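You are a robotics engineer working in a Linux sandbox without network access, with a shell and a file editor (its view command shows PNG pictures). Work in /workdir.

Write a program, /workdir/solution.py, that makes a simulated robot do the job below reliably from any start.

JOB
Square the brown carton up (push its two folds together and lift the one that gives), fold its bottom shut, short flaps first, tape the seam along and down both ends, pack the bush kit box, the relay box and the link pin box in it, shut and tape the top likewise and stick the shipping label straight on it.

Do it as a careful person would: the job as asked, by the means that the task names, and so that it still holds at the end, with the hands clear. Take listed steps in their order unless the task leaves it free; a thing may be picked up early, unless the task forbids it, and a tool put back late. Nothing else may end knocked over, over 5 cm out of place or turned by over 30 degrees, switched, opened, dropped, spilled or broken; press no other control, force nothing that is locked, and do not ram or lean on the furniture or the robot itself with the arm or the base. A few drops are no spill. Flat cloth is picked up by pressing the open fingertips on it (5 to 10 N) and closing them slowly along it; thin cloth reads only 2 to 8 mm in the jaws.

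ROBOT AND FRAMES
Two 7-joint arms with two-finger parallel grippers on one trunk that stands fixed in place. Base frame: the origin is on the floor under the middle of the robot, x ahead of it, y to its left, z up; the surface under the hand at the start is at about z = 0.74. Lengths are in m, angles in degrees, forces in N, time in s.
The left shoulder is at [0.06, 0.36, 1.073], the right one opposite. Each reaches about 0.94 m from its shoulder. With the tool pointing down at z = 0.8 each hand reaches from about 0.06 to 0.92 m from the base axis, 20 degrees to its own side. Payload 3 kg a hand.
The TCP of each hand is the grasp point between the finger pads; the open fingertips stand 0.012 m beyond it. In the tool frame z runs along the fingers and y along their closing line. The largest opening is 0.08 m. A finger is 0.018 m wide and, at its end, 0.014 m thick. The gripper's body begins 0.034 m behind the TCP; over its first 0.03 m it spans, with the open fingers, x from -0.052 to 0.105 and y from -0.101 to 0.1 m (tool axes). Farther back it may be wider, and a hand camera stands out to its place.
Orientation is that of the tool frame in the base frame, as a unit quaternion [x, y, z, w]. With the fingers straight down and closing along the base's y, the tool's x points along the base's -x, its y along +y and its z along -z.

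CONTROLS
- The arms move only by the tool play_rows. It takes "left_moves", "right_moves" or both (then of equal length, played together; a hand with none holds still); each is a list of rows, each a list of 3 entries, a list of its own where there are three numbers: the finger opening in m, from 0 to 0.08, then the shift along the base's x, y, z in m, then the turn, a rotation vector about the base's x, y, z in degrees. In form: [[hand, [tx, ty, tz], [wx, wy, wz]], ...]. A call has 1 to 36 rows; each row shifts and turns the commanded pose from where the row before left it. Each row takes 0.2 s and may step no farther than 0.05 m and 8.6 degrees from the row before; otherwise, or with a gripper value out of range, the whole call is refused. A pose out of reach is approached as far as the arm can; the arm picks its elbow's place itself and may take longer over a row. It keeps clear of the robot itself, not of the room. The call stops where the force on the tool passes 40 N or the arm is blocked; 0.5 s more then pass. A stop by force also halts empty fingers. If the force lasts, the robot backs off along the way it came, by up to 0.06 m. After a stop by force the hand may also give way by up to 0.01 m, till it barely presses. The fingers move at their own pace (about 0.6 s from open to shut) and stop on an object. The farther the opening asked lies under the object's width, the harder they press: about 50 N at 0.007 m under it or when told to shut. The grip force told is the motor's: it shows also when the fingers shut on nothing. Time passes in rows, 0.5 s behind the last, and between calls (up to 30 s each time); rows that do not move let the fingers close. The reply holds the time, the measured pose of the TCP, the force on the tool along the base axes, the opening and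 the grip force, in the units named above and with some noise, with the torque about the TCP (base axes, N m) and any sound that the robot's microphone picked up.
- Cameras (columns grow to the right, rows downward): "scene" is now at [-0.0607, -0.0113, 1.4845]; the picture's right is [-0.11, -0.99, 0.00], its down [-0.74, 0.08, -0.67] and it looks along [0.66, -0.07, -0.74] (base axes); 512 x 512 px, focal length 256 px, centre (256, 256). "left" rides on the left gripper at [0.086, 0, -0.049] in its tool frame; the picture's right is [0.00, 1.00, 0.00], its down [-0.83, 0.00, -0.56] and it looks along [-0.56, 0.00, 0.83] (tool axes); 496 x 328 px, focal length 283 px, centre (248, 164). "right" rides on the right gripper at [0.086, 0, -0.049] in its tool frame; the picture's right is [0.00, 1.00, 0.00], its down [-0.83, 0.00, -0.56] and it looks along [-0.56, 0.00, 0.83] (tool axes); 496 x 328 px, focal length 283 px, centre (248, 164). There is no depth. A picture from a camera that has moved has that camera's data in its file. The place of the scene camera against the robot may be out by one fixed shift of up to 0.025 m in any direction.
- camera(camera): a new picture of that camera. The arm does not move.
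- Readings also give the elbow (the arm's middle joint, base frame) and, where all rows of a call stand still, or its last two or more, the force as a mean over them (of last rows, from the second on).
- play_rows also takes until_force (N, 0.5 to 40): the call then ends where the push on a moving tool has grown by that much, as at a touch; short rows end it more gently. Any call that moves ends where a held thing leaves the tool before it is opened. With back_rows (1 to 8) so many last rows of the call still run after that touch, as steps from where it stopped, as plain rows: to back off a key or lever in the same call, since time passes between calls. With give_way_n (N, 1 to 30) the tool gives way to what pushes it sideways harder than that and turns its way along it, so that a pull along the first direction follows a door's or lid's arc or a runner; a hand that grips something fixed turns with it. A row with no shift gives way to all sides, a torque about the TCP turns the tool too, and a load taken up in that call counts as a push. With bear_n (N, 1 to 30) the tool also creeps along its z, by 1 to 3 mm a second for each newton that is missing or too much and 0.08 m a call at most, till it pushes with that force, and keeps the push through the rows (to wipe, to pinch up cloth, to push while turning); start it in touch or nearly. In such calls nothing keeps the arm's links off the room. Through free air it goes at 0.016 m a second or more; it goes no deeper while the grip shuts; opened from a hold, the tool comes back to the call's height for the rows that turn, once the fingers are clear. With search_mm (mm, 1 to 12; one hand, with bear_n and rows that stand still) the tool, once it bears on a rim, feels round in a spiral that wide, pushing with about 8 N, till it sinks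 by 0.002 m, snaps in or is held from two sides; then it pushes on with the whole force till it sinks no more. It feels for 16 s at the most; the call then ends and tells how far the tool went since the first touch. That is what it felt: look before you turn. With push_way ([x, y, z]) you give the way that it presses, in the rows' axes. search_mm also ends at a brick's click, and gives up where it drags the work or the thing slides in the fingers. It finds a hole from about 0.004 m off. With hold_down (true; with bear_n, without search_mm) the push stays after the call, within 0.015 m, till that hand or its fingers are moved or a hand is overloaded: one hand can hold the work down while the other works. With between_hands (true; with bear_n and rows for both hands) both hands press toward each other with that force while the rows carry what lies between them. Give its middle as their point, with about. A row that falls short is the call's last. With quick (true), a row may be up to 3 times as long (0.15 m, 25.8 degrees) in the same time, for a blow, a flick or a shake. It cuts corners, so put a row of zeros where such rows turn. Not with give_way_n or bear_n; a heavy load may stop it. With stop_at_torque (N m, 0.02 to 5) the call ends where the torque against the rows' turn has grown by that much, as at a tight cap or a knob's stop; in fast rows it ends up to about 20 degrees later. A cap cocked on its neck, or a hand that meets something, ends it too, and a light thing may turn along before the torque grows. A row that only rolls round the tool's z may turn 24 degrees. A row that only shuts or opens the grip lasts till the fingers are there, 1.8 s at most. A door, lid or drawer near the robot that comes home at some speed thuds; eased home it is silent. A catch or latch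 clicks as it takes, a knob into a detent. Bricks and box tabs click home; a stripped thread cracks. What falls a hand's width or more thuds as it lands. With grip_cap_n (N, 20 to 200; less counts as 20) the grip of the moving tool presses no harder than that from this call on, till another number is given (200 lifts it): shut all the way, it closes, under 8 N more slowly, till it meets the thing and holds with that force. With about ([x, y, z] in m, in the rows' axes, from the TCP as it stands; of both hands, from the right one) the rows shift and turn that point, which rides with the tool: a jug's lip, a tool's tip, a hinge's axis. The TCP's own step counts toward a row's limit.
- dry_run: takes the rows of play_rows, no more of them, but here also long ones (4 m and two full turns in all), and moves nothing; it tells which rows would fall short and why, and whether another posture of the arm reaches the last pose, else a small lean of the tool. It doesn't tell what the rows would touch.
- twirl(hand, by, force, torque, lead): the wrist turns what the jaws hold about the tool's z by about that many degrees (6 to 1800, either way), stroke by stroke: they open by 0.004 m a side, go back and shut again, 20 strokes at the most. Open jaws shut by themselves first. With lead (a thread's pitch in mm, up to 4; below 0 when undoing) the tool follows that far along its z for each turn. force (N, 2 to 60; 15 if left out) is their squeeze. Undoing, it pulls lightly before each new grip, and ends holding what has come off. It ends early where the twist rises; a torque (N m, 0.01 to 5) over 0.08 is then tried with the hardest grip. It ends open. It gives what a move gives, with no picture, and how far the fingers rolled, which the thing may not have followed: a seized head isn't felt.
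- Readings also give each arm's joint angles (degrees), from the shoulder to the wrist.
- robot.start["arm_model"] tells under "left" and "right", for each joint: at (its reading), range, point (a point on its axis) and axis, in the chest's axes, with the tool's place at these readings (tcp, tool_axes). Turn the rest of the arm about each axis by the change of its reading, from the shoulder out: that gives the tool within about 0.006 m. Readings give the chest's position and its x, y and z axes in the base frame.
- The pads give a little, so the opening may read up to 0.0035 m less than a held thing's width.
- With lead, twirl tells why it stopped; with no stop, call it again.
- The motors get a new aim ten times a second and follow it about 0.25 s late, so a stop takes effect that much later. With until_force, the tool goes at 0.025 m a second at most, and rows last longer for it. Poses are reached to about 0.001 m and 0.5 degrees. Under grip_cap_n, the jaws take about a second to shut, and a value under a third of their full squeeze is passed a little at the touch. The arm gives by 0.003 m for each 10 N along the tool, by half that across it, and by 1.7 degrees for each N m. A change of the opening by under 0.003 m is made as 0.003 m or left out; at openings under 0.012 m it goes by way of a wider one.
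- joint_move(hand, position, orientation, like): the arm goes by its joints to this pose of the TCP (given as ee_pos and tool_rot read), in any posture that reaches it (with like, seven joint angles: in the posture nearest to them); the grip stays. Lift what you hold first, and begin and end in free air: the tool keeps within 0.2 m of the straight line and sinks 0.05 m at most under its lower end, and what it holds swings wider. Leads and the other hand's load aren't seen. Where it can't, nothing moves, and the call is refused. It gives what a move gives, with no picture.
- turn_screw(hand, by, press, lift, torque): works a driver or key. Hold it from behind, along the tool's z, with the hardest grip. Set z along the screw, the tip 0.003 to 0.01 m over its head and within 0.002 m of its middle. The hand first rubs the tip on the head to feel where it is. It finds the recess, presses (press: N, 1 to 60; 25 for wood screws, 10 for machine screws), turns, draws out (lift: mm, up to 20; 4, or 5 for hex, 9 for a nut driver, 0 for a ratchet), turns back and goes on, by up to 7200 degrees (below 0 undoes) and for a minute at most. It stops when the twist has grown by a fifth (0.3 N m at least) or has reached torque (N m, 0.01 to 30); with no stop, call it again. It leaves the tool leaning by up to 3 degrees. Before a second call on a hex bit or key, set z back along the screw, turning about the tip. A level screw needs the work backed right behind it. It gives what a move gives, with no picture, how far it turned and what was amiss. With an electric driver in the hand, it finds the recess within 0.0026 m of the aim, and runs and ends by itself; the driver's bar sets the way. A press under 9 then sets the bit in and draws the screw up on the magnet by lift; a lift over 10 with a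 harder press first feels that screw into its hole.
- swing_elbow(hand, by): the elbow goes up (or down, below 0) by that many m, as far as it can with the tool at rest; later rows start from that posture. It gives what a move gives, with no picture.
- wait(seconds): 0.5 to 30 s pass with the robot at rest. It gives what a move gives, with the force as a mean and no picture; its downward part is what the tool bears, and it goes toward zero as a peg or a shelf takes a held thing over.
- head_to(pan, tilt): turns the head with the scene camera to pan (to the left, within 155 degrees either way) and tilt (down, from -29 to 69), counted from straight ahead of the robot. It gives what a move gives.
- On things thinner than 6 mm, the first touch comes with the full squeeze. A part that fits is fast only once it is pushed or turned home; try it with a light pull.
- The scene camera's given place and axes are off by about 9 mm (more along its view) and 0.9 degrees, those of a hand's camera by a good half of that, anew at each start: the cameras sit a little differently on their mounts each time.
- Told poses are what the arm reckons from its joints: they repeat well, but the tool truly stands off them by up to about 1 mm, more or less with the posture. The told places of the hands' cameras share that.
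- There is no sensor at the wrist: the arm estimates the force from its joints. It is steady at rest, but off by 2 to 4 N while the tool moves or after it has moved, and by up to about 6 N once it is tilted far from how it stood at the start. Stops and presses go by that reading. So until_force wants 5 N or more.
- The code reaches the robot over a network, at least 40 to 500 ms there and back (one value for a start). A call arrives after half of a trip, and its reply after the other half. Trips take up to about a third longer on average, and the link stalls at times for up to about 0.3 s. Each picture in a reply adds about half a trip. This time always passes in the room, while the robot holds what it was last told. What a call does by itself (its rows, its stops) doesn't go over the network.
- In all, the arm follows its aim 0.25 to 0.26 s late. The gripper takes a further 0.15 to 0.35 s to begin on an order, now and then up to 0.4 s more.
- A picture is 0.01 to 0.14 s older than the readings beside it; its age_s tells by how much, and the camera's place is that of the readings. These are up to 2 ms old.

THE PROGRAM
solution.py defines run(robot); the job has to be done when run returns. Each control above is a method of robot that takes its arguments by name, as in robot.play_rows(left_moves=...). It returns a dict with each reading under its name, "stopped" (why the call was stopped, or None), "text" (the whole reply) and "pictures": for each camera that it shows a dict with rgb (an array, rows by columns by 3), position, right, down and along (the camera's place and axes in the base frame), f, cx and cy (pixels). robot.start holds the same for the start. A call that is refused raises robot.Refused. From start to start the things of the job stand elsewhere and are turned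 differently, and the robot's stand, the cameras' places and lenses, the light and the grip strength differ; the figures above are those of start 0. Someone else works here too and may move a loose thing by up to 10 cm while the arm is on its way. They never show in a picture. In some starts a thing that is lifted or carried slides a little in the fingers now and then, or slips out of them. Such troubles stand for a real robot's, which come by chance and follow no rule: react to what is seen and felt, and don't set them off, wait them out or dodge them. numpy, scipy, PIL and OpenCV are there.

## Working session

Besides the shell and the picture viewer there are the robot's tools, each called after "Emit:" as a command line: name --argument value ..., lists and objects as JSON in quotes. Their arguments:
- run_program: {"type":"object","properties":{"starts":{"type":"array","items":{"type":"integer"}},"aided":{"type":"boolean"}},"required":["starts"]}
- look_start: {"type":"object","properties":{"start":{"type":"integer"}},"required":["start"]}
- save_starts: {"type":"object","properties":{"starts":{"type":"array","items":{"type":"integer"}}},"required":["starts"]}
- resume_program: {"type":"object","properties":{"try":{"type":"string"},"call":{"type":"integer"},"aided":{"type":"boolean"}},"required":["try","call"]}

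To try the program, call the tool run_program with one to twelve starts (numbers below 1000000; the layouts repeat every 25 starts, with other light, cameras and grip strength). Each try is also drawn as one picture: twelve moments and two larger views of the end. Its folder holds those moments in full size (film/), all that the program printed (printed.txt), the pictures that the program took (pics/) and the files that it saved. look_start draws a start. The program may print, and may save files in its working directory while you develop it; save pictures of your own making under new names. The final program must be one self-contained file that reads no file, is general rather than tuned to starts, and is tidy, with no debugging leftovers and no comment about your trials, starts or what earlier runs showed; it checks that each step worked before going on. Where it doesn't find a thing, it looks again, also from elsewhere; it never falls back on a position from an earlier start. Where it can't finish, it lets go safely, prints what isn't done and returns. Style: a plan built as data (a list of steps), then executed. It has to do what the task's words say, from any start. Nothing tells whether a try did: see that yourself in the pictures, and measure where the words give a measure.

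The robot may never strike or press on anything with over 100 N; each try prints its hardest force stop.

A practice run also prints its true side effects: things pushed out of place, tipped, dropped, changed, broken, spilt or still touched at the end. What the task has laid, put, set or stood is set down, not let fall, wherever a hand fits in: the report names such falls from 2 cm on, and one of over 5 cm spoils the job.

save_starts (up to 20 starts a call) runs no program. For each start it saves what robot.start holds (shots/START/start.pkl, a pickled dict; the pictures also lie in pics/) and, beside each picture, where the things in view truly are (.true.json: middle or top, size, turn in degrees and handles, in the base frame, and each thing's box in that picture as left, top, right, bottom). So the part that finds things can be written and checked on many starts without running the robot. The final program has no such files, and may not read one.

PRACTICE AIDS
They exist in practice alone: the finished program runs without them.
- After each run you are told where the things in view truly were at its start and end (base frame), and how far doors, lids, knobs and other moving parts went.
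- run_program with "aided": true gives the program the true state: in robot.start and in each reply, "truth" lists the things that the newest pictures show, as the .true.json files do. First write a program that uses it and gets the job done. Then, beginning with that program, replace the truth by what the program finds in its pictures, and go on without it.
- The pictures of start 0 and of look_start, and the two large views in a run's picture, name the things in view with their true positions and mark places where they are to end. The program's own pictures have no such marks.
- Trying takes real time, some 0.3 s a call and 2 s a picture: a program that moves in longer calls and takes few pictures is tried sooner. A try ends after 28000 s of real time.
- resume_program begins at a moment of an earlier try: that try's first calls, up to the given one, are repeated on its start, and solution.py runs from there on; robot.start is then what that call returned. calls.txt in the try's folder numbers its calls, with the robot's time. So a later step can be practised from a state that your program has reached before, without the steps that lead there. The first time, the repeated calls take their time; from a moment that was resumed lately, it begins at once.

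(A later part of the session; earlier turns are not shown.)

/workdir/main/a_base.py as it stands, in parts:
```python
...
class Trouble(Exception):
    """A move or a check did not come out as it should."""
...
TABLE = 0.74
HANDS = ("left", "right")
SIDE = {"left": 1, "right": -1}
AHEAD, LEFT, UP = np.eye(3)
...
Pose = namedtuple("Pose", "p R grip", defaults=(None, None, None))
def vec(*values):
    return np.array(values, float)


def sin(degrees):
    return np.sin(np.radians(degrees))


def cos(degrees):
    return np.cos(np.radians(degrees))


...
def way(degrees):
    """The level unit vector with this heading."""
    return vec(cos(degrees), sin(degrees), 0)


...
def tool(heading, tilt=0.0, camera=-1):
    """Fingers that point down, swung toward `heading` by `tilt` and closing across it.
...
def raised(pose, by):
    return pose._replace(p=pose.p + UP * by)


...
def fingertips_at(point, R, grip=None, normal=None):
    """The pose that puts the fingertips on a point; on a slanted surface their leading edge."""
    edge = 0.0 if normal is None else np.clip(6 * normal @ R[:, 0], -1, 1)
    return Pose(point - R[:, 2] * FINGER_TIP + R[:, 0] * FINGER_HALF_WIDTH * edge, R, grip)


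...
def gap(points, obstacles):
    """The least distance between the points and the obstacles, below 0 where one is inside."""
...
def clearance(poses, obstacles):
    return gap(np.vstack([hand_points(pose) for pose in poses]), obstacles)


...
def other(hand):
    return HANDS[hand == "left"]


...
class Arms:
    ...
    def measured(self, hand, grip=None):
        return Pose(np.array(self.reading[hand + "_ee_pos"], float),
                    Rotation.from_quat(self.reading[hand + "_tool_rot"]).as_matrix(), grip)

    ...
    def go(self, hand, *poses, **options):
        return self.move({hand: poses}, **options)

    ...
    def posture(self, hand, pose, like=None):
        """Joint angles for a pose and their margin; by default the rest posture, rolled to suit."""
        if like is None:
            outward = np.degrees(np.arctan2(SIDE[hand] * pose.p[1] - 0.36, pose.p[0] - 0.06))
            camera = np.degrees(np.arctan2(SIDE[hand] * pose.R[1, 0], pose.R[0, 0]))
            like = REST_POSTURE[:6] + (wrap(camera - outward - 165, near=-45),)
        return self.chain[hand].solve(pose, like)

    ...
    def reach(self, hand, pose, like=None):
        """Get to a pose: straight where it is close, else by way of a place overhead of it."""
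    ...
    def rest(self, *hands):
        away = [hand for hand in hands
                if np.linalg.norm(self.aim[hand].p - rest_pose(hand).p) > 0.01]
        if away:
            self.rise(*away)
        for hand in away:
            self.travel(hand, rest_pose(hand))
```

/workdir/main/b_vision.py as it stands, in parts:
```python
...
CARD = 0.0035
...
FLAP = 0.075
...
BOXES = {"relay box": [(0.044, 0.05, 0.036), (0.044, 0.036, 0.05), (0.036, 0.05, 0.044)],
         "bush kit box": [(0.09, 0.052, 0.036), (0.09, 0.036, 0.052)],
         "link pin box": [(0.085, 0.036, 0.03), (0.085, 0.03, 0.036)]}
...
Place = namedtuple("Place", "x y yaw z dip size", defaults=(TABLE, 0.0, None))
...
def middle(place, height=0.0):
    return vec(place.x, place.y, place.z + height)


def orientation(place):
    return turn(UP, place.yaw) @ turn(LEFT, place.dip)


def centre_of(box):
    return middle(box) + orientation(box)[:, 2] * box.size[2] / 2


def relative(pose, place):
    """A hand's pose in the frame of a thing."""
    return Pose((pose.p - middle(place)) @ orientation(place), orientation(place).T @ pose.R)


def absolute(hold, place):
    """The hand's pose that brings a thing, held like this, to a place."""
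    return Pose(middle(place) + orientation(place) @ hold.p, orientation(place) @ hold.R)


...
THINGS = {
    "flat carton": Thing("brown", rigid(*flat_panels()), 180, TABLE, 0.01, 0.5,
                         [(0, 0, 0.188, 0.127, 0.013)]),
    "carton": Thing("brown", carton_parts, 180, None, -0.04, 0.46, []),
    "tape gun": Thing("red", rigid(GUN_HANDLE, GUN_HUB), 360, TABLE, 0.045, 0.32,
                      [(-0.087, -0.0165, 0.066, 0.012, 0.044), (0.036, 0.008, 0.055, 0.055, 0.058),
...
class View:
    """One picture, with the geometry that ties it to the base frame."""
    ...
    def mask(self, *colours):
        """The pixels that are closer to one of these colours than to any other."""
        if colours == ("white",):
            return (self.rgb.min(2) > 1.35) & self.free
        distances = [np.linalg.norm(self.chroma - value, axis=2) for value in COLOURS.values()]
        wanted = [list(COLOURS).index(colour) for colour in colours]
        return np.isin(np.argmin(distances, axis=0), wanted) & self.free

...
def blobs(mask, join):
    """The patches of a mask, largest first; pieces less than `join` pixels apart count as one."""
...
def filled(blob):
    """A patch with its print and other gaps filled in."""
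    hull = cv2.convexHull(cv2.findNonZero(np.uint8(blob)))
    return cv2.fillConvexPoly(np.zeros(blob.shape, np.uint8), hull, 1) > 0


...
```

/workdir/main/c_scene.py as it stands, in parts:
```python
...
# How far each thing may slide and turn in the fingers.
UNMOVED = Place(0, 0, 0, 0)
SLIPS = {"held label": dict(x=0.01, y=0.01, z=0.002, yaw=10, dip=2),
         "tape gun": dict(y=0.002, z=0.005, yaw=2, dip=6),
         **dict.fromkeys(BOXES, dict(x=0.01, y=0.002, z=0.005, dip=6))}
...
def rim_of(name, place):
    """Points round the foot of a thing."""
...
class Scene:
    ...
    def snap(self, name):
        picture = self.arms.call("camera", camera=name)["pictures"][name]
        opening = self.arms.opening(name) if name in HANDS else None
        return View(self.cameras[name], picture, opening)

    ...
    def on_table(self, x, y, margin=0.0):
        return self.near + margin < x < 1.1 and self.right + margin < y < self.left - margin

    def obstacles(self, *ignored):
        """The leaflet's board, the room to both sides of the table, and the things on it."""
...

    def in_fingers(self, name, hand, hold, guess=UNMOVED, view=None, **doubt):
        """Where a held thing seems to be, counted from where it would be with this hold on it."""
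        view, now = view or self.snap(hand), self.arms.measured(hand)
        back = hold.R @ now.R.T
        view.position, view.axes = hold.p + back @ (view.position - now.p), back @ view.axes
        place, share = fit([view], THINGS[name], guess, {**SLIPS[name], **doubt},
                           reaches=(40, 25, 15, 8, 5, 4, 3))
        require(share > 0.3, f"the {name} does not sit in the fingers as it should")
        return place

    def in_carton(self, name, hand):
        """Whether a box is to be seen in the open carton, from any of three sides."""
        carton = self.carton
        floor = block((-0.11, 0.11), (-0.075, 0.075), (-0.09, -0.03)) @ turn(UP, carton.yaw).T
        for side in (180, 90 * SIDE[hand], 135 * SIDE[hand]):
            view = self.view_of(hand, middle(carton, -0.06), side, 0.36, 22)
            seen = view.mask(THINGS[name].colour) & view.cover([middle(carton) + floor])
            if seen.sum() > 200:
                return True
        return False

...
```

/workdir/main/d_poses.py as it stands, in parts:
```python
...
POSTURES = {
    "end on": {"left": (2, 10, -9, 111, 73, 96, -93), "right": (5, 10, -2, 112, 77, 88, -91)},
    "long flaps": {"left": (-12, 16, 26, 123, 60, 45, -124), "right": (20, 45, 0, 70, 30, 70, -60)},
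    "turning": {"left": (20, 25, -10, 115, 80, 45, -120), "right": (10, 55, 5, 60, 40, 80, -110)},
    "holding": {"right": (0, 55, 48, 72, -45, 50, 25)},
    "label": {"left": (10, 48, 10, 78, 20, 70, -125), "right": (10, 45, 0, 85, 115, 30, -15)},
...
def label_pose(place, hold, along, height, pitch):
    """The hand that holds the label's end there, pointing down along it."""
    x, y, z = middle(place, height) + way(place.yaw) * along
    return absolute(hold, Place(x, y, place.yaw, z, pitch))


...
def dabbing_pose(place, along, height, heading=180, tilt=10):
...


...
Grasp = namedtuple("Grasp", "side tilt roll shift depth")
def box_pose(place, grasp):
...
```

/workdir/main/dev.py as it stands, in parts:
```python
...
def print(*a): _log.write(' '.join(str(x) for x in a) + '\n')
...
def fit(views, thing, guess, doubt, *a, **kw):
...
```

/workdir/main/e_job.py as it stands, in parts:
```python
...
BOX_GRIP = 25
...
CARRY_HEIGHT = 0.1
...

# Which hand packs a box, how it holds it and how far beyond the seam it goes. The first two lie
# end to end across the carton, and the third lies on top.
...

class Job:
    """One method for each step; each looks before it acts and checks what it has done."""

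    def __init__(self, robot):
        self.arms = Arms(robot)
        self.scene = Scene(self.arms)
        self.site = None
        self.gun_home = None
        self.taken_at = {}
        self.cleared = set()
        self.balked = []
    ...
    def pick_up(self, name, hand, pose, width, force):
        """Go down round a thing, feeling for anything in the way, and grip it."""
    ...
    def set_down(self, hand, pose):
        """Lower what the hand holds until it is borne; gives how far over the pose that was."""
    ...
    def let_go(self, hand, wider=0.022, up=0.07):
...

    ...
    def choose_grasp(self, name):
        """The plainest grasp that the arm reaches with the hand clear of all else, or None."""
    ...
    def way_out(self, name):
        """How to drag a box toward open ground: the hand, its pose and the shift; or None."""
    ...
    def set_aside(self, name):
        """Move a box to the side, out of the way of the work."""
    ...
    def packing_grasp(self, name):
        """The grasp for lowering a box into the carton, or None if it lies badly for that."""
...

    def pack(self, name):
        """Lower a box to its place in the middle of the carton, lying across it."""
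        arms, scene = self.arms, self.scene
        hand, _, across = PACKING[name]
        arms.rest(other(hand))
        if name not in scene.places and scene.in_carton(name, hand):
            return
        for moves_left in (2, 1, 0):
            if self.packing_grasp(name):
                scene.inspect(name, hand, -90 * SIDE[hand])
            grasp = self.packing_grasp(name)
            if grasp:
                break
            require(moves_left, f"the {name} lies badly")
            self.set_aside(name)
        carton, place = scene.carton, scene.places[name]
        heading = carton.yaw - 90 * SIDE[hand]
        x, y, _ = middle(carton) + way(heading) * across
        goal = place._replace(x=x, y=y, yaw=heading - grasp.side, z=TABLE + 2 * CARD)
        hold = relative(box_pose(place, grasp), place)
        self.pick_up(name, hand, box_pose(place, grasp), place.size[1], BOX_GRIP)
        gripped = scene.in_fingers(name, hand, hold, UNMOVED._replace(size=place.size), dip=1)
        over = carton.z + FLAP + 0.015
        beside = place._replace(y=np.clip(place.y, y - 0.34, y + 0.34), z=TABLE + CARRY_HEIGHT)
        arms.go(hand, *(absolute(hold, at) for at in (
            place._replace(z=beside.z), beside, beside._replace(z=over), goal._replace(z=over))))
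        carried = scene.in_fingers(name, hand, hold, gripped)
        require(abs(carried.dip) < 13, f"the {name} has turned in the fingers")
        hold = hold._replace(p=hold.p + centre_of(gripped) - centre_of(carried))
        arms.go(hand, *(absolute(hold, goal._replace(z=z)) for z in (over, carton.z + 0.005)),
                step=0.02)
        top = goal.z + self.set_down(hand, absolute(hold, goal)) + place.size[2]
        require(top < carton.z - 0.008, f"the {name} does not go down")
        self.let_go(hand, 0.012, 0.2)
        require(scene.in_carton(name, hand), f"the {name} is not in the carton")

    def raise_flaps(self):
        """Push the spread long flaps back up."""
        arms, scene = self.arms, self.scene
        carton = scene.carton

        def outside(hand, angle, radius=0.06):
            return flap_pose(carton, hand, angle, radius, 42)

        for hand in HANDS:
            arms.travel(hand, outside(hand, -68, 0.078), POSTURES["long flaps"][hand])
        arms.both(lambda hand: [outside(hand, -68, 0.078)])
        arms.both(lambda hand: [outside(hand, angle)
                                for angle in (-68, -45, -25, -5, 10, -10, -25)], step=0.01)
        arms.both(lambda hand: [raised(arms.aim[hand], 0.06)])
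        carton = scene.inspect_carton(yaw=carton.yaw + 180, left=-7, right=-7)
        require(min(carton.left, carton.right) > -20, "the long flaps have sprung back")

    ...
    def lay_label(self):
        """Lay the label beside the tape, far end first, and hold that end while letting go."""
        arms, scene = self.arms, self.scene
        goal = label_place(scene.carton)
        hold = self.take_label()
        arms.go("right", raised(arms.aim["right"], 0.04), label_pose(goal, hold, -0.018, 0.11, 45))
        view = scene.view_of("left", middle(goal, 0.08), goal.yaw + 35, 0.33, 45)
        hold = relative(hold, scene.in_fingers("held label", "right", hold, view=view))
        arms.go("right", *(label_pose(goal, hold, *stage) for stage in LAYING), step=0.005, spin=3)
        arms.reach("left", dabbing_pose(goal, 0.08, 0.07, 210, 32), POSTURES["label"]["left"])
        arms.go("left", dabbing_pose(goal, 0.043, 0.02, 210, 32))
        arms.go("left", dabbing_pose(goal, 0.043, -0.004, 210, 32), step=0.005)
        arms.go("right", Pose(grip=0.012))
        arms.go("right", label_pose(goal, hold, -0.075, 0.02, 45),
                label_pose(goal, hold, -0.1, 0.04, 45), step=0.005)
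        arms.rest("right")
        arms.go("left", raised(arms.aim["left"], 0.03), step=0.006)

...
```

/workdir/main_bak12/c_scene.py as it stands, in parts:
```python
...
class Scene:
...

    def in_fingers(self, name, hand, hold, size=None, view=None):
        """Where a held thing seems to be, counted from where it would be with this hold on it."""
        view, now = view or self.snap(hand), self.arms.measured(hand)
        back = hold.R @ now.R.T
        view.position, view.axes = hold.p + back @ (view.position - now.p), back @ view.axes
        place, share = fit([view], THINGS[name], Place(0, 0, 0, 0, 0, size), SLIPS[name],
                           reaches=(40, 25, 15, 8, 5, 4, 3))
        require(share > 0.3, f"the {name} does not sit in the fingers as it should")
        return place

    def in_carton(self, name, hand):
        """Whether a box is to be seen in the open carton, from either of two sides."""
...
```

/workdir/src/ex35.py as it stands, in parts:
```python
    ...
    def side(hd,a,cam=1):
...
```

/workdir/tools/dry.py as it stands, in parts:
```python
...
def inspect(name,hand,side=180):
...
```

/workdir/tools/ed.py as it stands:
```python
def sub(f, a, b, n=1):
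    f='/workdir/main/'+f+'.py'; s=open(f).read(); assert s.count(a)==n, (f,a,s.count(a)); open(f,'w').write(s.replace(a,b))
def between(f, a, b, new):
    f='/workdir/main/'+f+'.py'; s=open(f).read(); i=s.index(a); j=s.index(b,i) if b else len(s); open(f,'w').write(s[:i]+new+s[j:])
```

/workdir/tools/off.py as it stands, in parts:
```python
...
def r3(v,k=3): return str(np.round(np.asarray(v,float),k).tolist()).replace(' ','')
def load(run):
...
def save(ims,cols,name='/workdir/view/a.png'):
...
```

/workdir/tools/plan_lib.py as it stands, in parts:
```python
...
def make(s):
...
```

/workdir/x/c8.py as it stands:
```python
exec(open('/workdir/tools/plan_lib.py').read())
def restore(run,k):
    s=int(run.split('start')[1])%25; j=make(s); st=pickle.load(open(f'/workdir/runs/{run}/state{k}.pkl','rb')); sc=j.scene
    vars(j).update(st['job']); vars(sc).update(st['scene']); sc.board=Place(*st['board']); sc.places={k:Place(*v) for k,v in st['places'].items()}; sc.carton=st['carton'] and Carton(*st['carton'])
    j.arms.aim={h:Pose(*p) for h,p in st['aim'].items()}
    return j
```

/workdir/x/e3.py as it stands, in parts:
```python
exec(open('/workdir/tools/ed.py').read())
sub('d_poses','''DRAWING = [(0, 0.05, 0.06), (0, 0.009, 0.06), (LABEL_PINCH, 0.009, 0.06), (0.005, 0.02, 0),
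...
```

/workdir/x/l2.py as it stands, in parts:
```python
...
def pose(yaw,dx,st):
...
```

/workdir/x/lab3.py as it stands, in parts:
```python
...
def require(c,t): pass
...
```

```bash
cd /workdir; grep -n "^def fit" -A75 main/b_vision.py; grep -n "^BOXES" -A6 main/b_vision.py; cat tools/off.py
```

```text
290:def fit(views, thing, guess, doubt, calibrate=False, reaches=(18, 12, 8, 5, 4, 3, 3)):
291-    """Move the thing's model until its outline lies on the colour edges in all the views.
292-
293-    `doubt` gives the spread of each free entry of the guess. With `calibrate` the cameras'
294-    mounts are fitted too. Gives the result and the share of the outline that was matched.
295-    """
296-    cameras = list(dict.fromkeys(view.camera for view in views)) if calibrate else []
297-    spread = np.concatenate([list(doubt.values())] + [camera.doubt for camera in cameras])
298-    prior = np.concatenate([[getattr(guess, key) for key in doubt], np.zeros(6 * len(cameras))])
299-    values = np.concatenate([prior[:len(doubt)]] + [camera.mount for camera in cameras])
300-    likenesses = [view.likeness(thing.colour) for view in views]
301-
302-    def unpack(values):
303-        mounts = dict(zip(cameras, values[len(doubt):].reshape(-1, 6)))
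304-        return guess._replace(**dict(zip(doubt, values))), mounts
305-
306-    def corners(values):
307-        place, mounts = unpack(values)
308-        points = np.vstack(thing.parts(place))
309-        return [view.project(points, mounts.get(view.camera)) for view in views]
310-
311-    share = 0.0
312-    for reach in reaches:
313-        parts, now = thing.parts(unpack(values)[0]), corners(values)
314-        nudged = [corners(values + 0.01 * nudge) for nudge in np.diag(spread)]
315-        slopes, misses, total = [], [], 0
316-        for index, view in enumerate(views):
317-            weights, normals = view.outline(parts)
318-            if len(weights):
319-                offsets, clear = edge_offsets(likenesses[index], weights @ now[index], normals,
320-                                              reach)
321-                moves = [(weights @ (moved[index] - now[index]) * normals).sum(1) * 100
322-                         for moved in nudged]
323-                slopes.append(np.transpose(moves)[clear])
324-                misses.append(offsets[clear])
325-                total += len(weights)
326-        if total < 20:
327-            return guess, 0.0
328-        slopes, misses, change = np.vstack(slopes), np.concatenate(misses), np.zeros(len(values))
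329-        for scale in (reach, reach / 2, reach / 4):
330-            trust = 0.2 / (1 + ((misses - slopes @ change) / scale) ** 2)
331-            change = np.linalg.solve(slopes.T * trust @ slopes + np.eye(len(values)),
332-                                     slopes.T * trust @ misses + (prior - values) / spread)
333-        values = values + change * spread
334-        share = np.sum(abs(misses - slopes @ change) < 1.5) / total
335-        for camera, mount in unpack(values)[1].items():
336-            camera.mount = mount
337-    return unpack(values)[0], share
338-
339-
340-def centroid(mask):
341-    moments = cv2.moments(np.uint8(mask), True)
342-    return vec(moments["m10"], moments["m01"]) / max(moments["m00"], 1)
343-
344-
345-def blobs(mask, join):
346-    """The patches of a mask, largest first; pieces less than `join` pixels apart count as one."""
347-    mask = np.uint8(cv2.blur(np.float32(mask), (3, 3)) > 0.4)
348-    size = 2 * int(join / 2) + 1
349-    labels = cv2.connectedComponents(cv2.dilate(mask, np.ones((size, size), np.uint8)))[1] * mask
350-    areas = np.bincount(labels.ravel())[1:]
351-    return [labels == index + 1 for index in np.argsort(-areas)[:20] if areas[index] >= 15]
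352-
353-
354-def filled(blob):
355-    """A patch with its print and other gaps filled in."""
356-    hull = cv2.convexHull(cv2.findNonZero(np.uint8(blob)))
357-    return cv2.fillConvexPoly(np.zeros(blob.shape, np.uint8), hull, 1) > 0
358-
359-
360-def sketch(view, name, guess, allowed):
361-    """Roughly where the thing is, from the patch of its colour that its shape covers best.
362-
363-    Only places that `allowed(x, y)` accepts count. Gives None where no patch fits.
364-    """
365-    thing = THINGS[name]
22:BOXES = {"relay box": [(0.044, 0.05, 0.036), (0.044, 0.036, 0.05), (0.036, 0.05, 0.044)],
23-         "bush kit box": [(0.09, 0.052, 0.036), (0.09, 0.036, 0.052)],
24-         "link pin box": [(0.085, 0.036, 0.03), (0.085, 0.03, 0.036)]}
25-
26-# Where a rigid thing is: the middle of its foot, its heading, how far its nose dips and, for a
27-# box, its size as it lies.
28-Place = namedtuple("Place", "x y yaw z dip size", defaults=(TABLE, 0.0, None))
import pickle,sys,os,numpy as np
exec(open('/workdir/main/a_base.py').read()+open('/workdir/main/b_vision.py').read()+open('/workdir/main/c_scene.py').read())
def r3(v,k=3): return str(np.round(np.asarray(v,float),k).tolist()).replace(' ','')
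def load(run):
    S=pickle.load(open(f'/workdir/runs/{run}/shots.pkl','rb')); cams={n:Camera(n) for n in('scene','left','right')}
    for s in S:
        p=s['picture']; p['rgb']=cv2.imdecode(p['rgb'],1); s['view']=View(cams[s['camera']],p,s['opening'])
    return S,cams
def overlay(s,parts,k=2,col=(255,0,255),im=None):
    v=s['view']; im=cv2.resize(s['picture']['rgb'],None,fx=k,fy=k,interpolation=cv2.INTER_CUBIC) if im is None else im
    w,n=v.outline(parts)
    for p in (w@v.project(np.vstack(parts))+.5)*k-.5: cv2.circle(im,tuple((p*16).round().astype(int).tolist()),12,col,-1,cv2.LINE_AA,4)
    return im
def save(ims,cols,name='/workdir/view/a.png'):
    h=max(i.shape[0] for i in ims); w=max(i.shape[1] for i in ims); ims=[np.pad(i,((0,h-i.shape[0]),(0,w-i.shape[1]),(0,0))) for i in ims]; ims+=[ims[0]*0]*(-len(ims)%cols)
    cv2.imwrite(name,np.vstack([np.hstack(ims[i:i+cols]) for i in range(0,len(ims),cols)])[...,::-1])
```

```bash
cd /workdir; cat > x/h1.py <<'E'
exec(open('/workdir/tools/off.py').read())
ims=[]
for r in (10,6,14):
    S,c=load('093_start%d'%r)
    H=[s for s in S if 'relay' in s['step'] and s['camera']=='left' and s['opening']<0.06][:2]
    for s in H:
        t=s['truth'].get('relay box'); print(r,s['n'],r3(s['hand'][0]),t and (t['centre'],t['size'],t['yaw'],t.get('tilt')))
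        ims.append(s['picture']['rgb'][60:,80:420])
save(ims,3)
E
python x/h1.py
```

```text
10 274 [0.66,0.6,0.775] ([0.66, 0.583, 0.758], [0.05, 0.044, 0.036], 180.0, 0)
10 276 [0.639,-0.0,0.968] ([0.639, -0.017, 0.952], [0.05, 0.044, 0.036], -180.0, 0)
6 304 [0.66,0.56,0.776] ([0.66, 0.541, 0.758], [0.05, 0.044, 0.036], 1.0, 0)
6 306 [0.639,0.007,0.969] ([0.638, -0.012, 0.951], [0.05, 0.044, 0.036], 0.0, 0)
14 283 [0.661,0.603,0.775] ([0.661, 0.584, 0.758], [0.05, 0.044, 0.036], -180.0, 0)
14 285 [0.628,0.077,0.969] ([0.628, 0.059, 0.951], [0.05, 0.044, 0.036], 180.0, 0)
```

View /workdir/view/a.png

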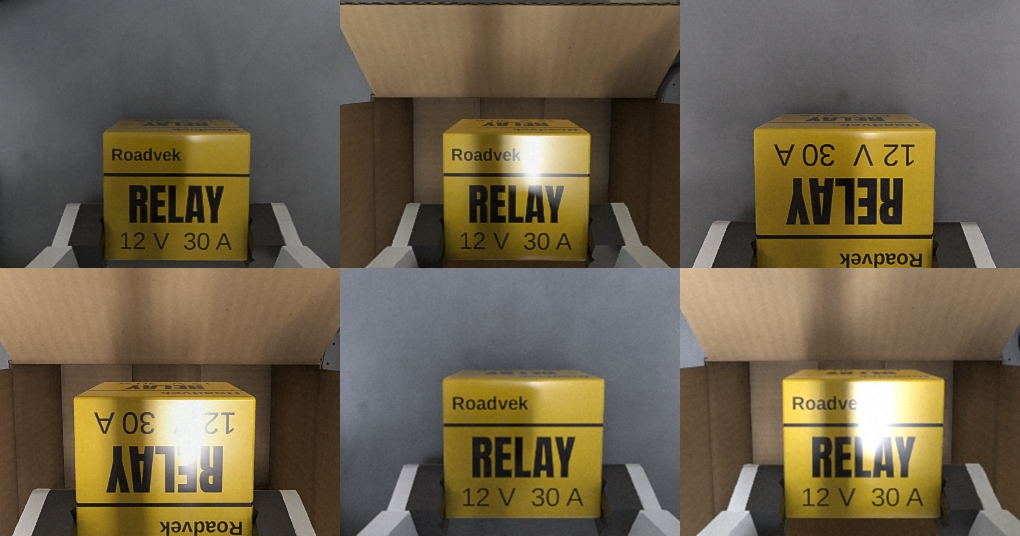

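```bash
cd /workdir; grep -n "def mask" -A12 main/b_vision.py; grep -n "def centre_of" -A4 main/b_vision.py; cat > x/h2.py <<'E'
exec(open('/workdir/tools/off.py').read())
import glob
from multiprocessing import Pool
def one(run):
    out=[]
    try: S,c=load(run)
    except Exception: return out
    for name in BOXES:
        H=[s for s in S if s['step']=='pack the '+name and s['camera']!='scene' and s['opening']<0.06]
        for a,b in zip(H,H[1:]):
            if b['n']-a['n']>3 or a['hand'][0][2]>0.82: continue
            def rel(s):
                t=s['truth'].get(name)
                if not t: return None
                R=Rotation.from_quat(s['hand'][1]).as_matrix(); return (vec(*t['centre'])-s['hand'][0])@R
            ra,rb=rel(a),rel(b)
            def hull(s):
                m=s['view'].mask(THINGS[name].colour); bl=blobs(m,25)
                return filled(bl[0]) if bl else m
            A,B=hull(a),hull(b)
            out.append((name[:5],run,round((A&B).sum()/max((A|B).sum(),1),3),None if ra is None or rb is None else r3((rb-ra)*1e3,0),b['truth'].get(name,{}).get('tilt')))
    return out
runs=[r.split('/')[-1] for r in sorted(glob.glob('/workdir/runs/0[789]*'))]
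with Pool(8) as p: R=sum(p.map(one,runs),[])
R.sort(key=lambda r:r[2]); print(len(R))
for r in R[:32]: print(*r)
print([r[2] for r in R[32:]])
E
python x/h2.py
```

```text
220:    def mask(self, *colours):
221-        """The pixels that are closer to one of these colours than to any other."""
222-        if colours == ("white",):
223-            return (self.rgb.min(2) > 1.35) & self.free
224-        distances = [np.linalg.norm(self.chroma - value, axis=2) for value in COLOURS.values()]
225-        wanted = [list(COLOURS).index(colour) for colour in colours]
226-        return np.isin(np.argmin(distances, axis=0), wanted) & self.free
227-
228-    def likeness(self, colour):
229-        """A picture that is about 1 on this colour and 0 round it, and the same times brightness."""
230-        if colour == "white":
231-            return np.float32(np.dstack([self.rgb[..., 2] / 1.6] * 2))
232-        if colour == "red":
47:def centre_of(box):
48-    return middle(box) + orientation(box)[:, 2] * box.size[2] / 2
49-
50-
51-def relative(pose, place):multiprocessing.pool.RemoteTraceback: 
"""
Traceback (most recent call last):
  File "/workdir/x/h2.py", line 9, in one
    H=[s for s in S if s['step']=='pack the '+name and s['camera']!='scene' and s['opening']<0.06]
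                                                                                ^^^^^^^^^^^^^^^^^
TypeError: '<' not supported between instances of 'NoneType' and 'float'
"""

The above exception was the direct cause of the following exception:

Traceback (most recent call last):
  File "/workdir/x/h2.py", line 24, in <module>
    with Pool(8) as p: R=sum(p.map(one,runs),[])
                             ~~~~~^^^^^^^^^^
TypeError: '<' not supported between instances of 'NoneType' and 'float'
```

```bash
cd /workdir; sed -i "s/s\['opening'\]<0.06/(s['opening'] or 1)<0.06/" x/h2.py; python x/h2.py 2>&1 | tail -36
```

```text
65
link  089_start21 0.735 [-1.0,0.0,0.0] 0
relay 089_start7 0.74 [-2.0,-1.0,1.0] 4
link  085_start1 0.751 [0.0,-0.0,0.0] 0
link  093_start6 0.783 [-0.0,-1.0,0.0] 0
link  093_start15 0.822 [0.0,0.0,-0.0] 0
link  089_start9 0.837 [1.0,1.0,0.0] 0
relay 089_start23 0.886 [0.0,2.0,-0.0] 0
relay 089_start9 0.894 [0.0,-1.0,0.0] 0
relay 093_start10 0.898 [0.0,0.0,-0.0] 0
relay 086_start3 0.899 [0.0,2.0,1.0] 0
link  086_start12 0.9 [-0.0,0.0,-0.0] 0
relay 089_start6 0.9 [1.0,-0.0,-0.0] 1
relay 089_start6 0.9 [0.0,0.0,-0.0] 0
relay 093_start15 0.901 [0.0,-1.0,0.0] 0
relay 085_start1 0.903 [-0.0,-0.0,0.0] 0
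relay 089_start6 0.903 [1.0,0.0,-0.0] 0
relay 093_start6 0.903 [1.0,0.0,1.0] 0
relay 085_start1 0.904 [-1.0,-0.0,-0.0] 0
relay 086_start3 0.906 [2.0,1.0,0.0] 0
link  093_start18 0.918 [1.0,1.0,-0.0] 0
link  089_start19 0.92 [1.0,1.0,-0.0] 0
relay 093_start14 0.921 [-1.0,0.0,0.0] 0
link  089_start18 0.923 [1.0,1.0,1.0] 0
relay 089_start21 0.924 [0.0,0.0,-0.0] 0
link  093_start13 0.924 [-0.0,1.0,-1.0] 0
relay 093_start11 0.927 [-0.0,-0.0,0.0] 0
relay 093_start18 0.931 [-0.0,1.0,0.0] 0
relay 085_start5 0.933 [-0.0,0.0,1.0] 0
relay 089_start18 0.933 [-0.0,2.0,1.0] 0
relay 085_start2 0.935 [0.0,-0.0,-1.0] 0
link  093_start10 0.935 [0.0,1.0,1.0] 0
link  089_start7 0.937 [1.0,-0.0,2.0] 1
[np.float64(0.938), np.float64(0.938), np.float64(0.938), np.float64(0.939), np.float64(0.941), np.float64(0.944), np.float64(0.946), np.float64(0.946), np.float64(0.946), np.float64(0.955), np.float64(0.96), np.float64(0.961), np.float64(0.97), np.float64(0.974), np.float64(0.982), np.float64(0.983), np.float64(0.984), np.float64(0.987), np.float64(0.99), np.float64(0.99), np.float64(0.991), np.float64(0.992), np.float64(0.993), np.float64(0.993), np.float64(0.993), np.float64(0.993), np.float64(0.993), np.float64(0.994), np.float64(0.996), np.float64(0.996), np.float64(0.996), np.float64(0.997), np.float64(0.997)]
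```

```bash
cd /workdir; cat > x/h3.py <<'E'
exec(open('/workdir/tools/off.py').read())
import glob
from multiprocessing import Pool
def one(run):
    out=[]
    try: S,c=load(run); st=pickle.load(open(f'/workdir/runs/{run}/state14.pkl','rb'))
    except Exception: return out
    for k,(m,t) in st['cams'].items(): c[k].mount,c[k].table=m,t
    for name in BOXES:
        H=[s for s in S if s['step']=='pack the '+name and s['camera']!='scene' and (s['opening'] or 1)<0.06 and s['hand'][0][2]>0.9 and name in s['truth']]
        for s in H:
            t=s['truth'][name]
            if t['centre'][2]<0.9: continue
            sz=t['size']; size=(sz[1],sz[0],sz[2]) if name=='relay box' else tuple(sz); 
            R=Rotation.from_quat(s['hand'][1]).as_matrix(); yaw=np.degrees(np.arctan2(R[1,0],R[0,0]))
            if not any(np.allclose(size,b) for b in BOXES[name]): continue
            v=View(c[s['camera']],s['picture'],s['opening']); g=Place(t['centre'][0],t['centre'][1],yaw,t['centre'][2]-size[2]/2,0,size); res=[]
            for off in (0,0.008,-0.008):
                # the fit in the frame of the nominal place, which is `off` from the true one
                n=g._replace(x=g.x+off*cos(yaw),y=g.y+off*sin(yaw)); v=View(c[s['camera']],s['picture'],s['opening']); O=orientation(n)
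                v.position,v.axes=(v.position-middle(n))@O,O.T@v.axes
                p,q=fit([v],THINGS[name],UNMOVED._replace(size=size),SLIPS[name],reaches=(40,25,15,8,5,4,3))
                e=centre_of(p)-centre_of(UNMOVED._replace(size=size)); res.append((round((e[0]+off)*1e3,1),round(p.dip),round(q,2)))
            out.append((name[:5],run,t['tilt'],res))
    return out
runs=[r.split('/')[-1] for r in sorted(glob.glob('/workdir/runs/0[789]*'))]
with Pool(8) as p: R=sum(p.map(one,runs),[])
for n in ('relay','bush ','link '):
    E=np.array([r[3] for r in R if r[0]==n],float); print(n,len(E))
    for k in range(3): print('  ',k,'x',np.sort(E[:,k,0]).tolist(),'dip',E[:,k,1].min(),E[:,k,1].max(),'q',E[:,k,2].min())
E
python x/h3.py 2>&1 | tail -20
```

```text
relay 24
   0 x [-2.8, -2.8, -2.2, -2.2, -2.1, -1.8, -1.5, -1.4, -1.2, -1.1, -1.1, -0.9, -0.9, -0.7, -0.7, -0.7, -0.6, -0.6, -0.1, -0.0, 0.0, 0.3, 0.3, 0.3] dip -3.0 6.0 q 0.61
   1 x [-2.8, -2.8, -1.4, -1.2, -1.1, -1.1, -1.0, -0.9, -0.7, -0.6, -0.6, -0.3, -0.0, 0.3, 0.3, 0.3, 1.9, 2.9, 8.0, 8.2, 10.7, 11.9, 13.1, 13.7] dip -33.0 4.0 q 0.0
   2 x [-2.8, -2.8, -2.2, -2.2, -2.1, -1.8, -1.5, -1.4, -1.2, -1.1, -1.1, -1.0, -0.9, -0.7, -0.7, -0.7, -0.6, -0.6, -0.1, -0.0, 0.0, 0.3, 0.3, 0.3] dip -3.0 6.0 q 0.61
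bush  19
   0 x [-1.2, -1.1, -0.9, -0.7, -0.3, -0.2, -0.1, -0.0, 0.2, 0.4, 0.4, 0.8, 0.9, 1.0, 1.0, 1.0, 1.3, 1.4, 2.1] dip -2.0 0.0 q 0.98
   1 x [-1.2, -1.1, -0.9, -0.7, -0.3, -0.1, -0.1, -0.0, 0.2, 0.3, 0.4, 0.8, 0.9, 1.0, 1.0, 1.0, 1.3, 1.4, 2.1] dip -2.0 1.0 q 0.98
   2 x [-1.2, -1.1, -0.9, -0.7, -0.3, -0.1, -0.0, 0.2, 0.2, 0.3, 0.4, 0.4, 0.8, 1.0, 1.0, 1.0, 1.3, 1.4, 2.1] dip -5.0 1.0 q 0.9
link  22
   0 x [-6.1, -5.4, -5.3, -5.3, -4.8, -4.0, -3.5, -2.7, -2.7, -2.7, -2.5, -2.5, -2.4, -2.3, -2.2, -2.2, -1.7, -1.5, -0.8, -0.6, -0.3, -0.0] dip -9.0 0.0 q 0.69
   1 x [-6.1, -5.4, -5.3, -5.2, -4.7, -4.0, -3.5, -2.7, -2.7, -2.6, -2.5, -2.5, -2.4, -2.3, -2.2, -2.2, -1.6, -1.5, -0.8, -0.6, -0.3, 0.1] dip -9.0 0.0 q 0.69
   2 x [-6.1, -5.3, -5.3, -5.3, -4.8, -3.7, -3.6, -2.8, -2.8, -2.8, -2.6, -2.5, -2.5, -2.3, -2.2, -1.9, -1.7, -1.3, -0.8, -0.1, -0.1, 0.0] dip -18.0 0.0 q 0.6
```

```bash
cd /workdir; python - <<'E'
exec(open('tools/ed.py').read())
between('e_job','# Which hand packs a box','\n\nclass Job','''# Which hand packs a box, how it holds it, how far beyond the seam it goes and how high over the
# floor it may stay. The first two lie end to end across the carton, and the third lies on top.
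Packing = namedtuple("Packing", "hand grasp across leeway")
PACKING = {"relay box": Packing("left", Grasp(0, 30, 0, -0.018, 0.013), 0.0495, 0.015),
           "bush kit box": Packing("right", Grasp(0, 30, 0, -0.002, 0.013), 0.026, 0.015),
           "link pin box": Packing("left", Grasp(0, 0, 0, 0, 0.013), -0.02, 0.057)}
''')
between('e_job','    def pack(self, name):','    def raise_flaps','''    def pack(self, name):
        """Carry a box to its place in the middle of the carton, lying across it."""
        arms, scene = self.arms, self.scene
        hand = PACKING[name].hand
        arms.rest(other(hand))
        if name not in scene.places and scene.in_carton(name, hand):
            return
        for moves_left in (2, 1, 0):
            if self.packing_grasp(name):
                scene.inspect(name, hand, -90 * SIDE[hand])
            grasp = self.packing_grasp(name)
            if grasp:
                break
            require(moves_left, f"the {name} lies badly")
            self.set_aside(name)
        carton, place = scene.carton, scene.places[name]
        heading = carton.yaw - 90 * SIDE[hand]
        x, y, _ = middle(carton) + way(heading) * PACKING[name].across
        goal = place._replace(x=x, y=y, yaw=heading - grasp.side, z=TABLE + 2 * CARD)
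        hold = relative(box_pose(place, grasp), place)
        self.pick_up(name, hand, box_pose(place, grasp), place.size[1], BOX_GRIP)
        over = carton.z + FLAP + 0.015
        beside = place._replace(y=np.clip(place.y, y - 0.34, y + 0.34), z=TABLE + CARRY_HEIGHT)
        arms.go(hand, *(absolute(hold, at) for at in (
            place._replace(z=beside.z), beside, beside._replace(z=over), goal._replace(z=over))))
        carried = scene.in_fingers(name, hand, hold, place.size)
        require(abs(carried.dip) < 13, f"the {name} has turned in the fingers")
        slip = carried.x + sin(carried.dip) * place.size[2] / 2
        if abs(slip) > 0.0035:
            hold = hold._replace(p=hold.p - AHEAD * slip)
        arms.go(hand, absolute(hold, goal._replace(z=over)))
        self.lower_in(name, absolute(hold, goal), way(heading))
        self.let_go(hand, 0.012, 0.2)
        require(scene.in_carton(name, hand), f"the {name} is not in the carton")

    def lower_in(self, name, pose, across):
        """Lower a box into the carton; where it catches, try a little to either side."""
        hand = PACKING[name].hand
        for nudge in (0, 0.004, -0.004):
            nudged = pose._replace(p=pose.p + across * nudge)
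            self.arms.go(hand, raised(nudged, 0.102), step=0.02)
            if self.set_down(hand, nudged) < PACKING[name].leeway:
                return
        raise Trouble(f"the {name} does not go down")

''')
between('c_scene','    def in_fingers(','    def in_carton','''    def in_fingers(self, name, hand, hold, size=None, view=None):
        """Where a held thing seems to be, counted from where it would be with this hold on it."""
        view, now = view or self.snap(hand), self.arms.measured(hand)
        back = hold.R @ now.R.T
        view.position, view.axes = hold.p + back @ (view.position - now.p), back @ view.axes
        place, share = fit([view], THINGS[name], Place(0, 0, 0, 0, 0, size), SLIPS[name],
                           reaches=(40, 25, 15, 8, 5, 4, 3))
        require(share > 0.3, f"the {name} does not sit in the fingers as it should")
        return place

''')
sub('c_scene','UNMOVED = Place(0, 0, 0, 0)\n','')
between('b_vision','def centre_of(box):','def relative','')
sub('e_job','''        arms.reach("left", dabbing_pose(goal, 0.08, 0.07, 210, 32), POSTURES["label"]["left"])
        arms.go("left", dabbing_pose(goal, 0.043, 0.02, 210, 32))
        arms.go("left", dabbing_pose(goal, 0.043, -0.004, 210, 32), step=0.005)
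        arms.go("right", Pose(grip=0.012))
        arms.go("right", label_pose(goal, hold, -0.075, 0.02, 45),
                label_pose(goal, hold, -0.1, 0.04, 45), step=0.005)
''','''        arms.reach("left", dabbing_pose(goal, 0.08, 0.07, 232, 38), POSTURES["label"]["left"])
        arms.go("left", dabbing_pose(goal, 0.04, 0.02, 232, 38))
        arms.go("left", dabbing_pose(goal, 0.04, -0.004, 232, 38), step=0.005)
        arms.go("right", Pose(grip=0.012))
        arms.go("right", label_pose(goal, hold, -0.075, 0.024, 50),
                label_pose(goal, hold, -0.1, 0.04, 45), step=0.005)
''')
sub('e_job','label_pose(goal, hold, -0.018, 0.11, 45))','label_pose(goal, hold, -0.01, 0.11, 45))')
E
grep -n "centre_of\|UNMOVED" main/*.py; sed -n 1,46p main/b_vision.py; sed -n '/\[0\]/,/\[4\]/p;/\[14\]/,$p' runs/093_start20/log.txt | grep -v "Could not" | cut -c1-150 | head -44
```

```text
# ---------------------------------------------------------------------------------------------
# The things of the job, as convex parts whose outline can be matched with a picture
# ---------------------------------------------------------------------------------------------

# Shares of red, green and blue, with the light balanced so that the table is grey.
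GREY = np.full(3, 1 / 3)
COLOURS = {"grey": GREY, "beige": vec(0.379, 0.334, 0.287), "brown": vec(0.41, 0.335, 0.255),
           "orange": vec(0.5, 0.32, 0.18), "red": vec(0.58, 0.22, 0.2),
           "yellow": vec(0.47, 0.39, 0.14), "green": vec(0.26, 0.42, 0.32),
           "blue": vec(0.23, 0.3, 0.47)}

CARD = 0.0035
HALF_LENGTH, HALF_WIDTH = 0.11375, 0.0785
FLAP = 0.075
FEEDER_HEIGHT = 0.075
HALF_LABEL = (0.057, 0.038)
LABEL_PINCH = 0.025

# The ways in which each box can lie, upright first: its length, its width and its height.
BOXES = {"relay box": [(0.044, 0.05, 0.036), (0.044, 0.036, 0.05), (0.036, 0.05, 0.044)],
         "bush kit box": [(0.09, 0.052, 0.036), (0.09, 0.036, 0.052)],
         "link pin box": [(0.085, 0.036, 0.03), (0.085, 0.03, 0.036)]}

# Where a rigid thing is: the middle of its foot, its heading, how far its nose dips and, for a
# box, its size as it lies.
Place = namedtuple("Place", "x y yaw z dip size", defaults=(TABLE, 0.0, None))

# The squared-up carton: its middle, the heading of its seam, the height of the long flaps'
# hinges, its shear, and how far each upper flap is folded in from upright.
Carton = namedtuple("Carton", "x y yaw z skew left right short", defaults=(0.0, 0.0, 0.0, 0.0))

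# parts(place) lists convex parts; the thing looks the same after a turn by `period`. A camera
# aims `height` over its foot from `distance`. Its blocks are (x, y, half x, half y, height).
Thing = namedtuple("Thing", "colour parts period foot height distance blocks")


def middle(place, height=0.0):
    return vec(place.x, place.y, place.z + height)


def orientation(place):
    return turn(UP, place.yaw) @ turn(LEFT, place.dip)


[0] find the things #0 t0 real 0
   fit flat carton [0.706,0.004] -94.0 q0.97 err 0.2 1.4 -0.0
   fit flat carton [0.705,0.003] -94.6 q0.98 err -0.7 -0.5 -0.6
   fit relay box [0.925,0.153] 10.0 q0.00 err 2.0 -0.4 -58.0
   fit bush kit box [0.688,-0.303] 20.3 q1.00 err -9.1 2.0 -1.7
   fit link pin box [0.625,0.322] 60.0 q0.00 err 4.9 -0.8 4.0
   fit tape gun [0.873,0.432] -12.4 q1.00 err 15.9 1.9 1.6
   fit label [0.866,-0.146] -30.6 q1.00 err -7.9 -1.3 0.4
   fit label [0.871,-0.146] -31.8 q1.00 err -2.5 -0.7 -0.8
   fit tape gun [0.858,0.43] -14.0 q0.99 err 0.9 0.3 0.0
   site [0.66,0.04] table [0.525,0.705,-0.595] [1.02,0.075,0.347]
[1] move the boxes out of the way #41 t76 real 53
   fit relay box [0.924,0.154] 68.6 q0.95 err 1.0 1.0 0.6
   TROUBLE #49 the relay box is not in the fingers @ clear_boxes:1545,set_aside:1528
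[1] move the boxes out of the way #54 t121 real 89
   fit bush kit box [0.695,-0.306] 22.0 q0.98 err -2.3 -1.0 -0.0
   down 0 mm [1,-2,0]
   fit link pin box [0.621,0.324] 55.2 q0.99 err 0.7 0.5 -0.8
   down -0 mm [-2,0,0]
[2] make room round the flat carton #77 t178 real 141
   fit flat carton [0.707,0.003] -94.5 q0.96 err 1.7 -0.3 -0.5
[3] move the boxes that it hemmed in #81 t185 real 147
[4] square the carton up #81 t185 real 161
[14] pack the relay box #265 t586 real 592
   fit relay box [0.944,0.063] 63.6 q0.98 err 0.9 0.2 -0.4
   TROUBLE #269 the relay box cannot be got at @ pack:1869,set_aside:1520
   fit carton [0.6281,0.0375] -0.5 z0.844 [0,-46,-46,2] q0.77 | true [0.629,0.039,0.748] 0 b:90,90,89,89 t:-45,-45,0,-1 w90
[14] pack the relay box #279 t623 real 631
   fit relay box [0.944,0.063] 63.5 q0.97 err 0.9 0.1 -0.5
   TROUBLE #283 the relay box cannot be got at @ pack:1869,set_aside:1520
   fit carton [0.628,0.0373] -0.6 z0.844 [0,-47,-46,2] q0.79 | true [0.629,0.039,0.748] 0 b:90,90,89,89 t:-45,-45,0,-1 w90
[14] pack the relay box #293 t664 real 671
   fit relay box [0.944,0.063] 63.5 q0.97 err 1.1 0.2 -0.5
   TROUBLE #297 the relay box cannot be got at @ pack:1869,set_aside:1520
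   fit carton [0.6281,0.0376] -0.5 z0.844 [0,-46,-46,2] q0.78 | true [0.629,0.039,0.748] 0 b:90,90,89,89 t:-45,-45,0,-1 w90
[14] pack the relay box #307 t703 real 712
   fit relay box [0.944,0.063] 63.6 q0.99 err 1.0 0.3 -0.4
   TROUBLE #311 the relay box cannot be got at @ pack:1869,set_aside:1520
   fit carton [0.6282,0.0375] -0.5 z0.844 [0,-46,-46,2] q0.77 | true [0.629,0.039,0.748] 0 b:90,90,89,89 t:-45,-45,0,-1 w90
[14] pack the relay box #321 t739 real 750
   fit relay box [0.944,0.063] 63.7 q0.96 err 1.1 -0.1 -0.3
   TROUBLE #325 the relay box cannot be got at @ pack:1869,set_aside:1520
   fit carton [0.6282,0.0376] -0.5 z0.844 [0,-46,-46,2] q0.78 | true [0.629,0.039,0.748] 0 b:90,90,89,89 t:-45,-45,0,-1 w90
[14] pack the relay box #335 t777 real 789
```

```bash
cd /workdir; cat tools/plan_lib.py | head -40; cat > x/w1.py <<'E'
exec(open('/workdir/x/c8.py').read())
j=restore('093_start20',3); name='relay box'; pl=Place(0.944,0.063,63.6,TABLE,0,BOXES[name][0]); j.scene.places[name]=pl
print(j.scene.places.keys(), j.scene.board)
ob=j.scene.obstacles(name)
for hand in HANDS:
  for cam in (1,-1):
    for tilt in (25,40,48,55,62,70):
        row=[]
        for heading in (-45,-30,-15,0,15,30):
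            pose=fingertips_at(middle(pl,0.036),tool(heading,tilt,cam),0.0,UP)
            row.append('%3.0f/%3.0f'%(clearance([pose],ob)*1e3,j.arms.posture(hand,pose)[1]))
        print(hand,cam,tilt,*row)
E
python x/w1.py
```

```text
import sys,pickle,time; sys.path.insert(0,'/workdir/tools'); from lay import layout
exec(''.join(open(f'/workdir/main/{f}.py').read() for f in('a_base','b_vision','c_scene','d_poses','e_job')))
def r3(v,k=2): return str(np.round(np.asarray(v,float),k).tolist()).replace(' ','')
LAY=pickle.load(open('/workdir/x/layouts.pkl','rb'))
def make(s):
    T=layout(s); st=pickle.load(open(f'/workdir/shots/{s}/start.pkl','rb')); R=type('R',(),{'start':st}); j=Job(R); sc=j.scene; L=LAY[s]
    sc.near,sc.left,sc.right=L['edges']; sc.board=Place(*L['board']); sc.places['tape gun']=Place(*L['gun'])
    for n in BOXES: t=T[n]; sc.places[n]=Place(*t['centre'][:2],t['yaw']+90*(n=='relay box'),size=BOXES[n][0])
    t=T['shipping label']; sc.places['label']=Place(*t['centre'][:2],wrap(t['yaw']+90,180),.815)
    t=T['brown carton inside']; p=vec(*t['top'])+.075*way(t['yaw'])+.045*way(t['yaw']+90); sc.places['flat carton']=Place(p[0],p[1],t['yaw'])
    sc.survey=lambda:0; j.survey(); return j
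dict_keys(['label', 'tape gun', 'relay box', 'bush kit box', 'link pin box', 'flat carton']) Place(x=np.float64(1.0196376811594203), y=np.float64(0.07500000000000051), yaw=np.float64(0.3474966306515619), z=0.74, dip=0.0, size=None)
left 1 25  17/ -1  25/ -1  23/ -1  26/ -1  23/ -1  25/ -1
left 1 40  26/ -1  42/ -1  44/ -1  38/ -1  37/ -1  42/ -1
left 1 48  30/ -1  34/ -1  37/ -1  37/ -1  26/ -1  32/ -1
left 1 55  30/ -1  29/ -1  33/ -1  35/ -1  17/ -1  19/ -1
left 1 62  23/ -1  23/ -1  23/ -1  23/ -1  14/ -1   4/ -1
left 1 70  10/ -1  10/ -1  10/ -1  10/ -1  10/ -1  -1/ -1
left -1 25  17/ -1  27/ -1  27/ -1  27/ -1  27/ -1  27/ -1
left -1 40   4/ -1  -2/ -1  -2/ -1  -2/ -1  -2/ -1  -1/ -1
left -1 48   8/ -1  -2/ -1  -5/ -1  -4/ -1  -4/ -1   3/ -1
left -1 55  -4/ -1  -4/ -1  -4/ -1  -4/ -1  -4/ -1  -4/ -1
left -1 62 -13/ -1 -21/ -1 -21/ -1 -21/ -1 -21/ -1 -19/ -1
left -1 70  -7/ -1 -20/ -1 -24/ -1 -23/ -1 -22/ -1 -13/ -1
right 1 25  17/ -1  25/ -1  23/ -1  26/ -1  23/ -1  25/ -1
right 1 40  26/ -1  42/ -1  44/ -1  38/ -1  37/ -1  42/ -1
right 1 48  30/ -1  34/ -1  37/ -1  37/ -1  26/ -1  32/ -1
right 1 55  30/ -1  29/ -1  33/ -1  35/ -1  17/ -1  19/ -1
right 1 62  23/ -1  23/ -1  23/ -1  23/ -1  14/ -1   4/ -1
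right 1 70  10/ -1  10/ -1  10/ -1  10/ -1  10/ -1  -1/ -1
right -1 25  17/ -1  27/ -1  27/ -1  27/ -1  27/ -1  27/ -1
right -1 40   4/ -1  -2/ -1  -2/ -1  -2/ -1  -2/ -1  -1/ -1
right -1 48   8/ -1  -2/ -1  -5/ -1  -4/ -1  -4/ -1   3/ -1
right -1 55  -4/ -1  -4/ -1  -4/ -1  -4/ -1  -4/ -1  -4/ -1
right -1 62 -13/ -1 -21/ -1 -21/ -1 -21/ -1 -21/ -1 -19/ -1
right -1 70  -7/ -1 -20/ -1 -24/ -1 -23/ -1 -22/ -1 -13/ -1
```

```bash
cd /workdir; nproc; cat > x/w2.py <<'E'
exec(open('/workdir/tools/plan_lib.py').read())
from multiprocessing import Pool
def one(s):
    rng=np.random.default_rng(s); j=make(s); out=[]
    for name in BOXES:
        p0=j.scene.places[name]; res=[]
        ob=j.scene.obstacles(name)
        far=p0.x>0.78
        for k in range(60):
            if len(res)>=(8 if far else 0): break
            a=rng.uniform(0,360); d=rng.uniform(0.05,0.1); p=p0._replace(x=p0.x+d*cos(a),y=p0.y+d*sin(a),yaw=p0.yaw+rng.uniform(-15,15))
            if np.hypot(p.x,p.y)>0.96 or gap(rim_of(name,p),ob)<0.01 or not j.scene.on_table(p.x,p.y,0.03): continue
            j.scene.places[name]=p
            r='g' if j.choose_grasp(name) else 'd' if j.way_out(name) else 'X(%.2f,%.2f)'%p[:2]
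            res.append(r)
        j.scene.places[name]=p0
        if far: out.append('%s %s %s'%(name[:5],r3(p0[:2]),''.join(res)))
    return s,out
with Pool(8) as p:
    for s,o in p.map(one,range(25)): print(s,*o,sep=' | ')
E
time timeout 560 python x/w2.py; grep -h "not in the fingers" runs/08[5-9]*/log.txt runs/09*/log.txt | grep TROUBLE | cut -c1-90 | sort | uniq -c | sort -rn | head -30
```

```text
2
0 | bush  [0.81,-0.33] gggggggg | link  [0.82,0.26] gggggggg
1 | link  [0.92,0.28] gggggggg
2
3 | link  [0.8,0.14] gggggggg
4 | link  [0.9,0.13] X(0.92,0.07)dgdgX(0.95,0.08)X(0.93,0.07)X(0.95,0.10)
5
6 | link  [0.89,0.07] X(0.93,0.11)X(0.90,0.02)X(0.93,0.02)X(0.93,0.11)X(0.90,-0.00)X(0.93,0.03)X(0.95,0.03)X(0.95,0.06)
7
8
9
10 | link  [0.85,0.27] gggggggg
11
12 | relay [0.83,0.23] gggggggg
13 | relay [0.82,0.28] gggggggg
14 | link  [0.84,0.29] gggggggg
15
16 | link  [0.81,0.23] gggggggg
17
18 | link  [0.8,0.28] gggggggg
19
20 | relay [0.92,0.15] ggX(0.96,0.07)gggX(0.93,0.09)g
21
22 | link  [0.82,0.22] gggggggg
23
24 | link  [0.82,0.31] gggggggg
      1    TROUBLE #49 the relay box is not in the fingers @ clear_boxes:1545,set_aside:1528
      1    TROUBLE #324 the relay box is not in the fingers @ pack:1747,pick_up:1289
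      1    TROUBLE #310 the link pin box is not in the fingers @ pack:1875,pick_up:1340
      1    TROUBLE #306 the bush kit box is not in the fingers @ pack:1739,pick_up:1286
      1    TROUBLE #126 the link pin box is not in the fingers @ clear_boxes:1453,set_aside:1437
real	2m51.794s
user	5m2.710s
sys	0m0.279s
```

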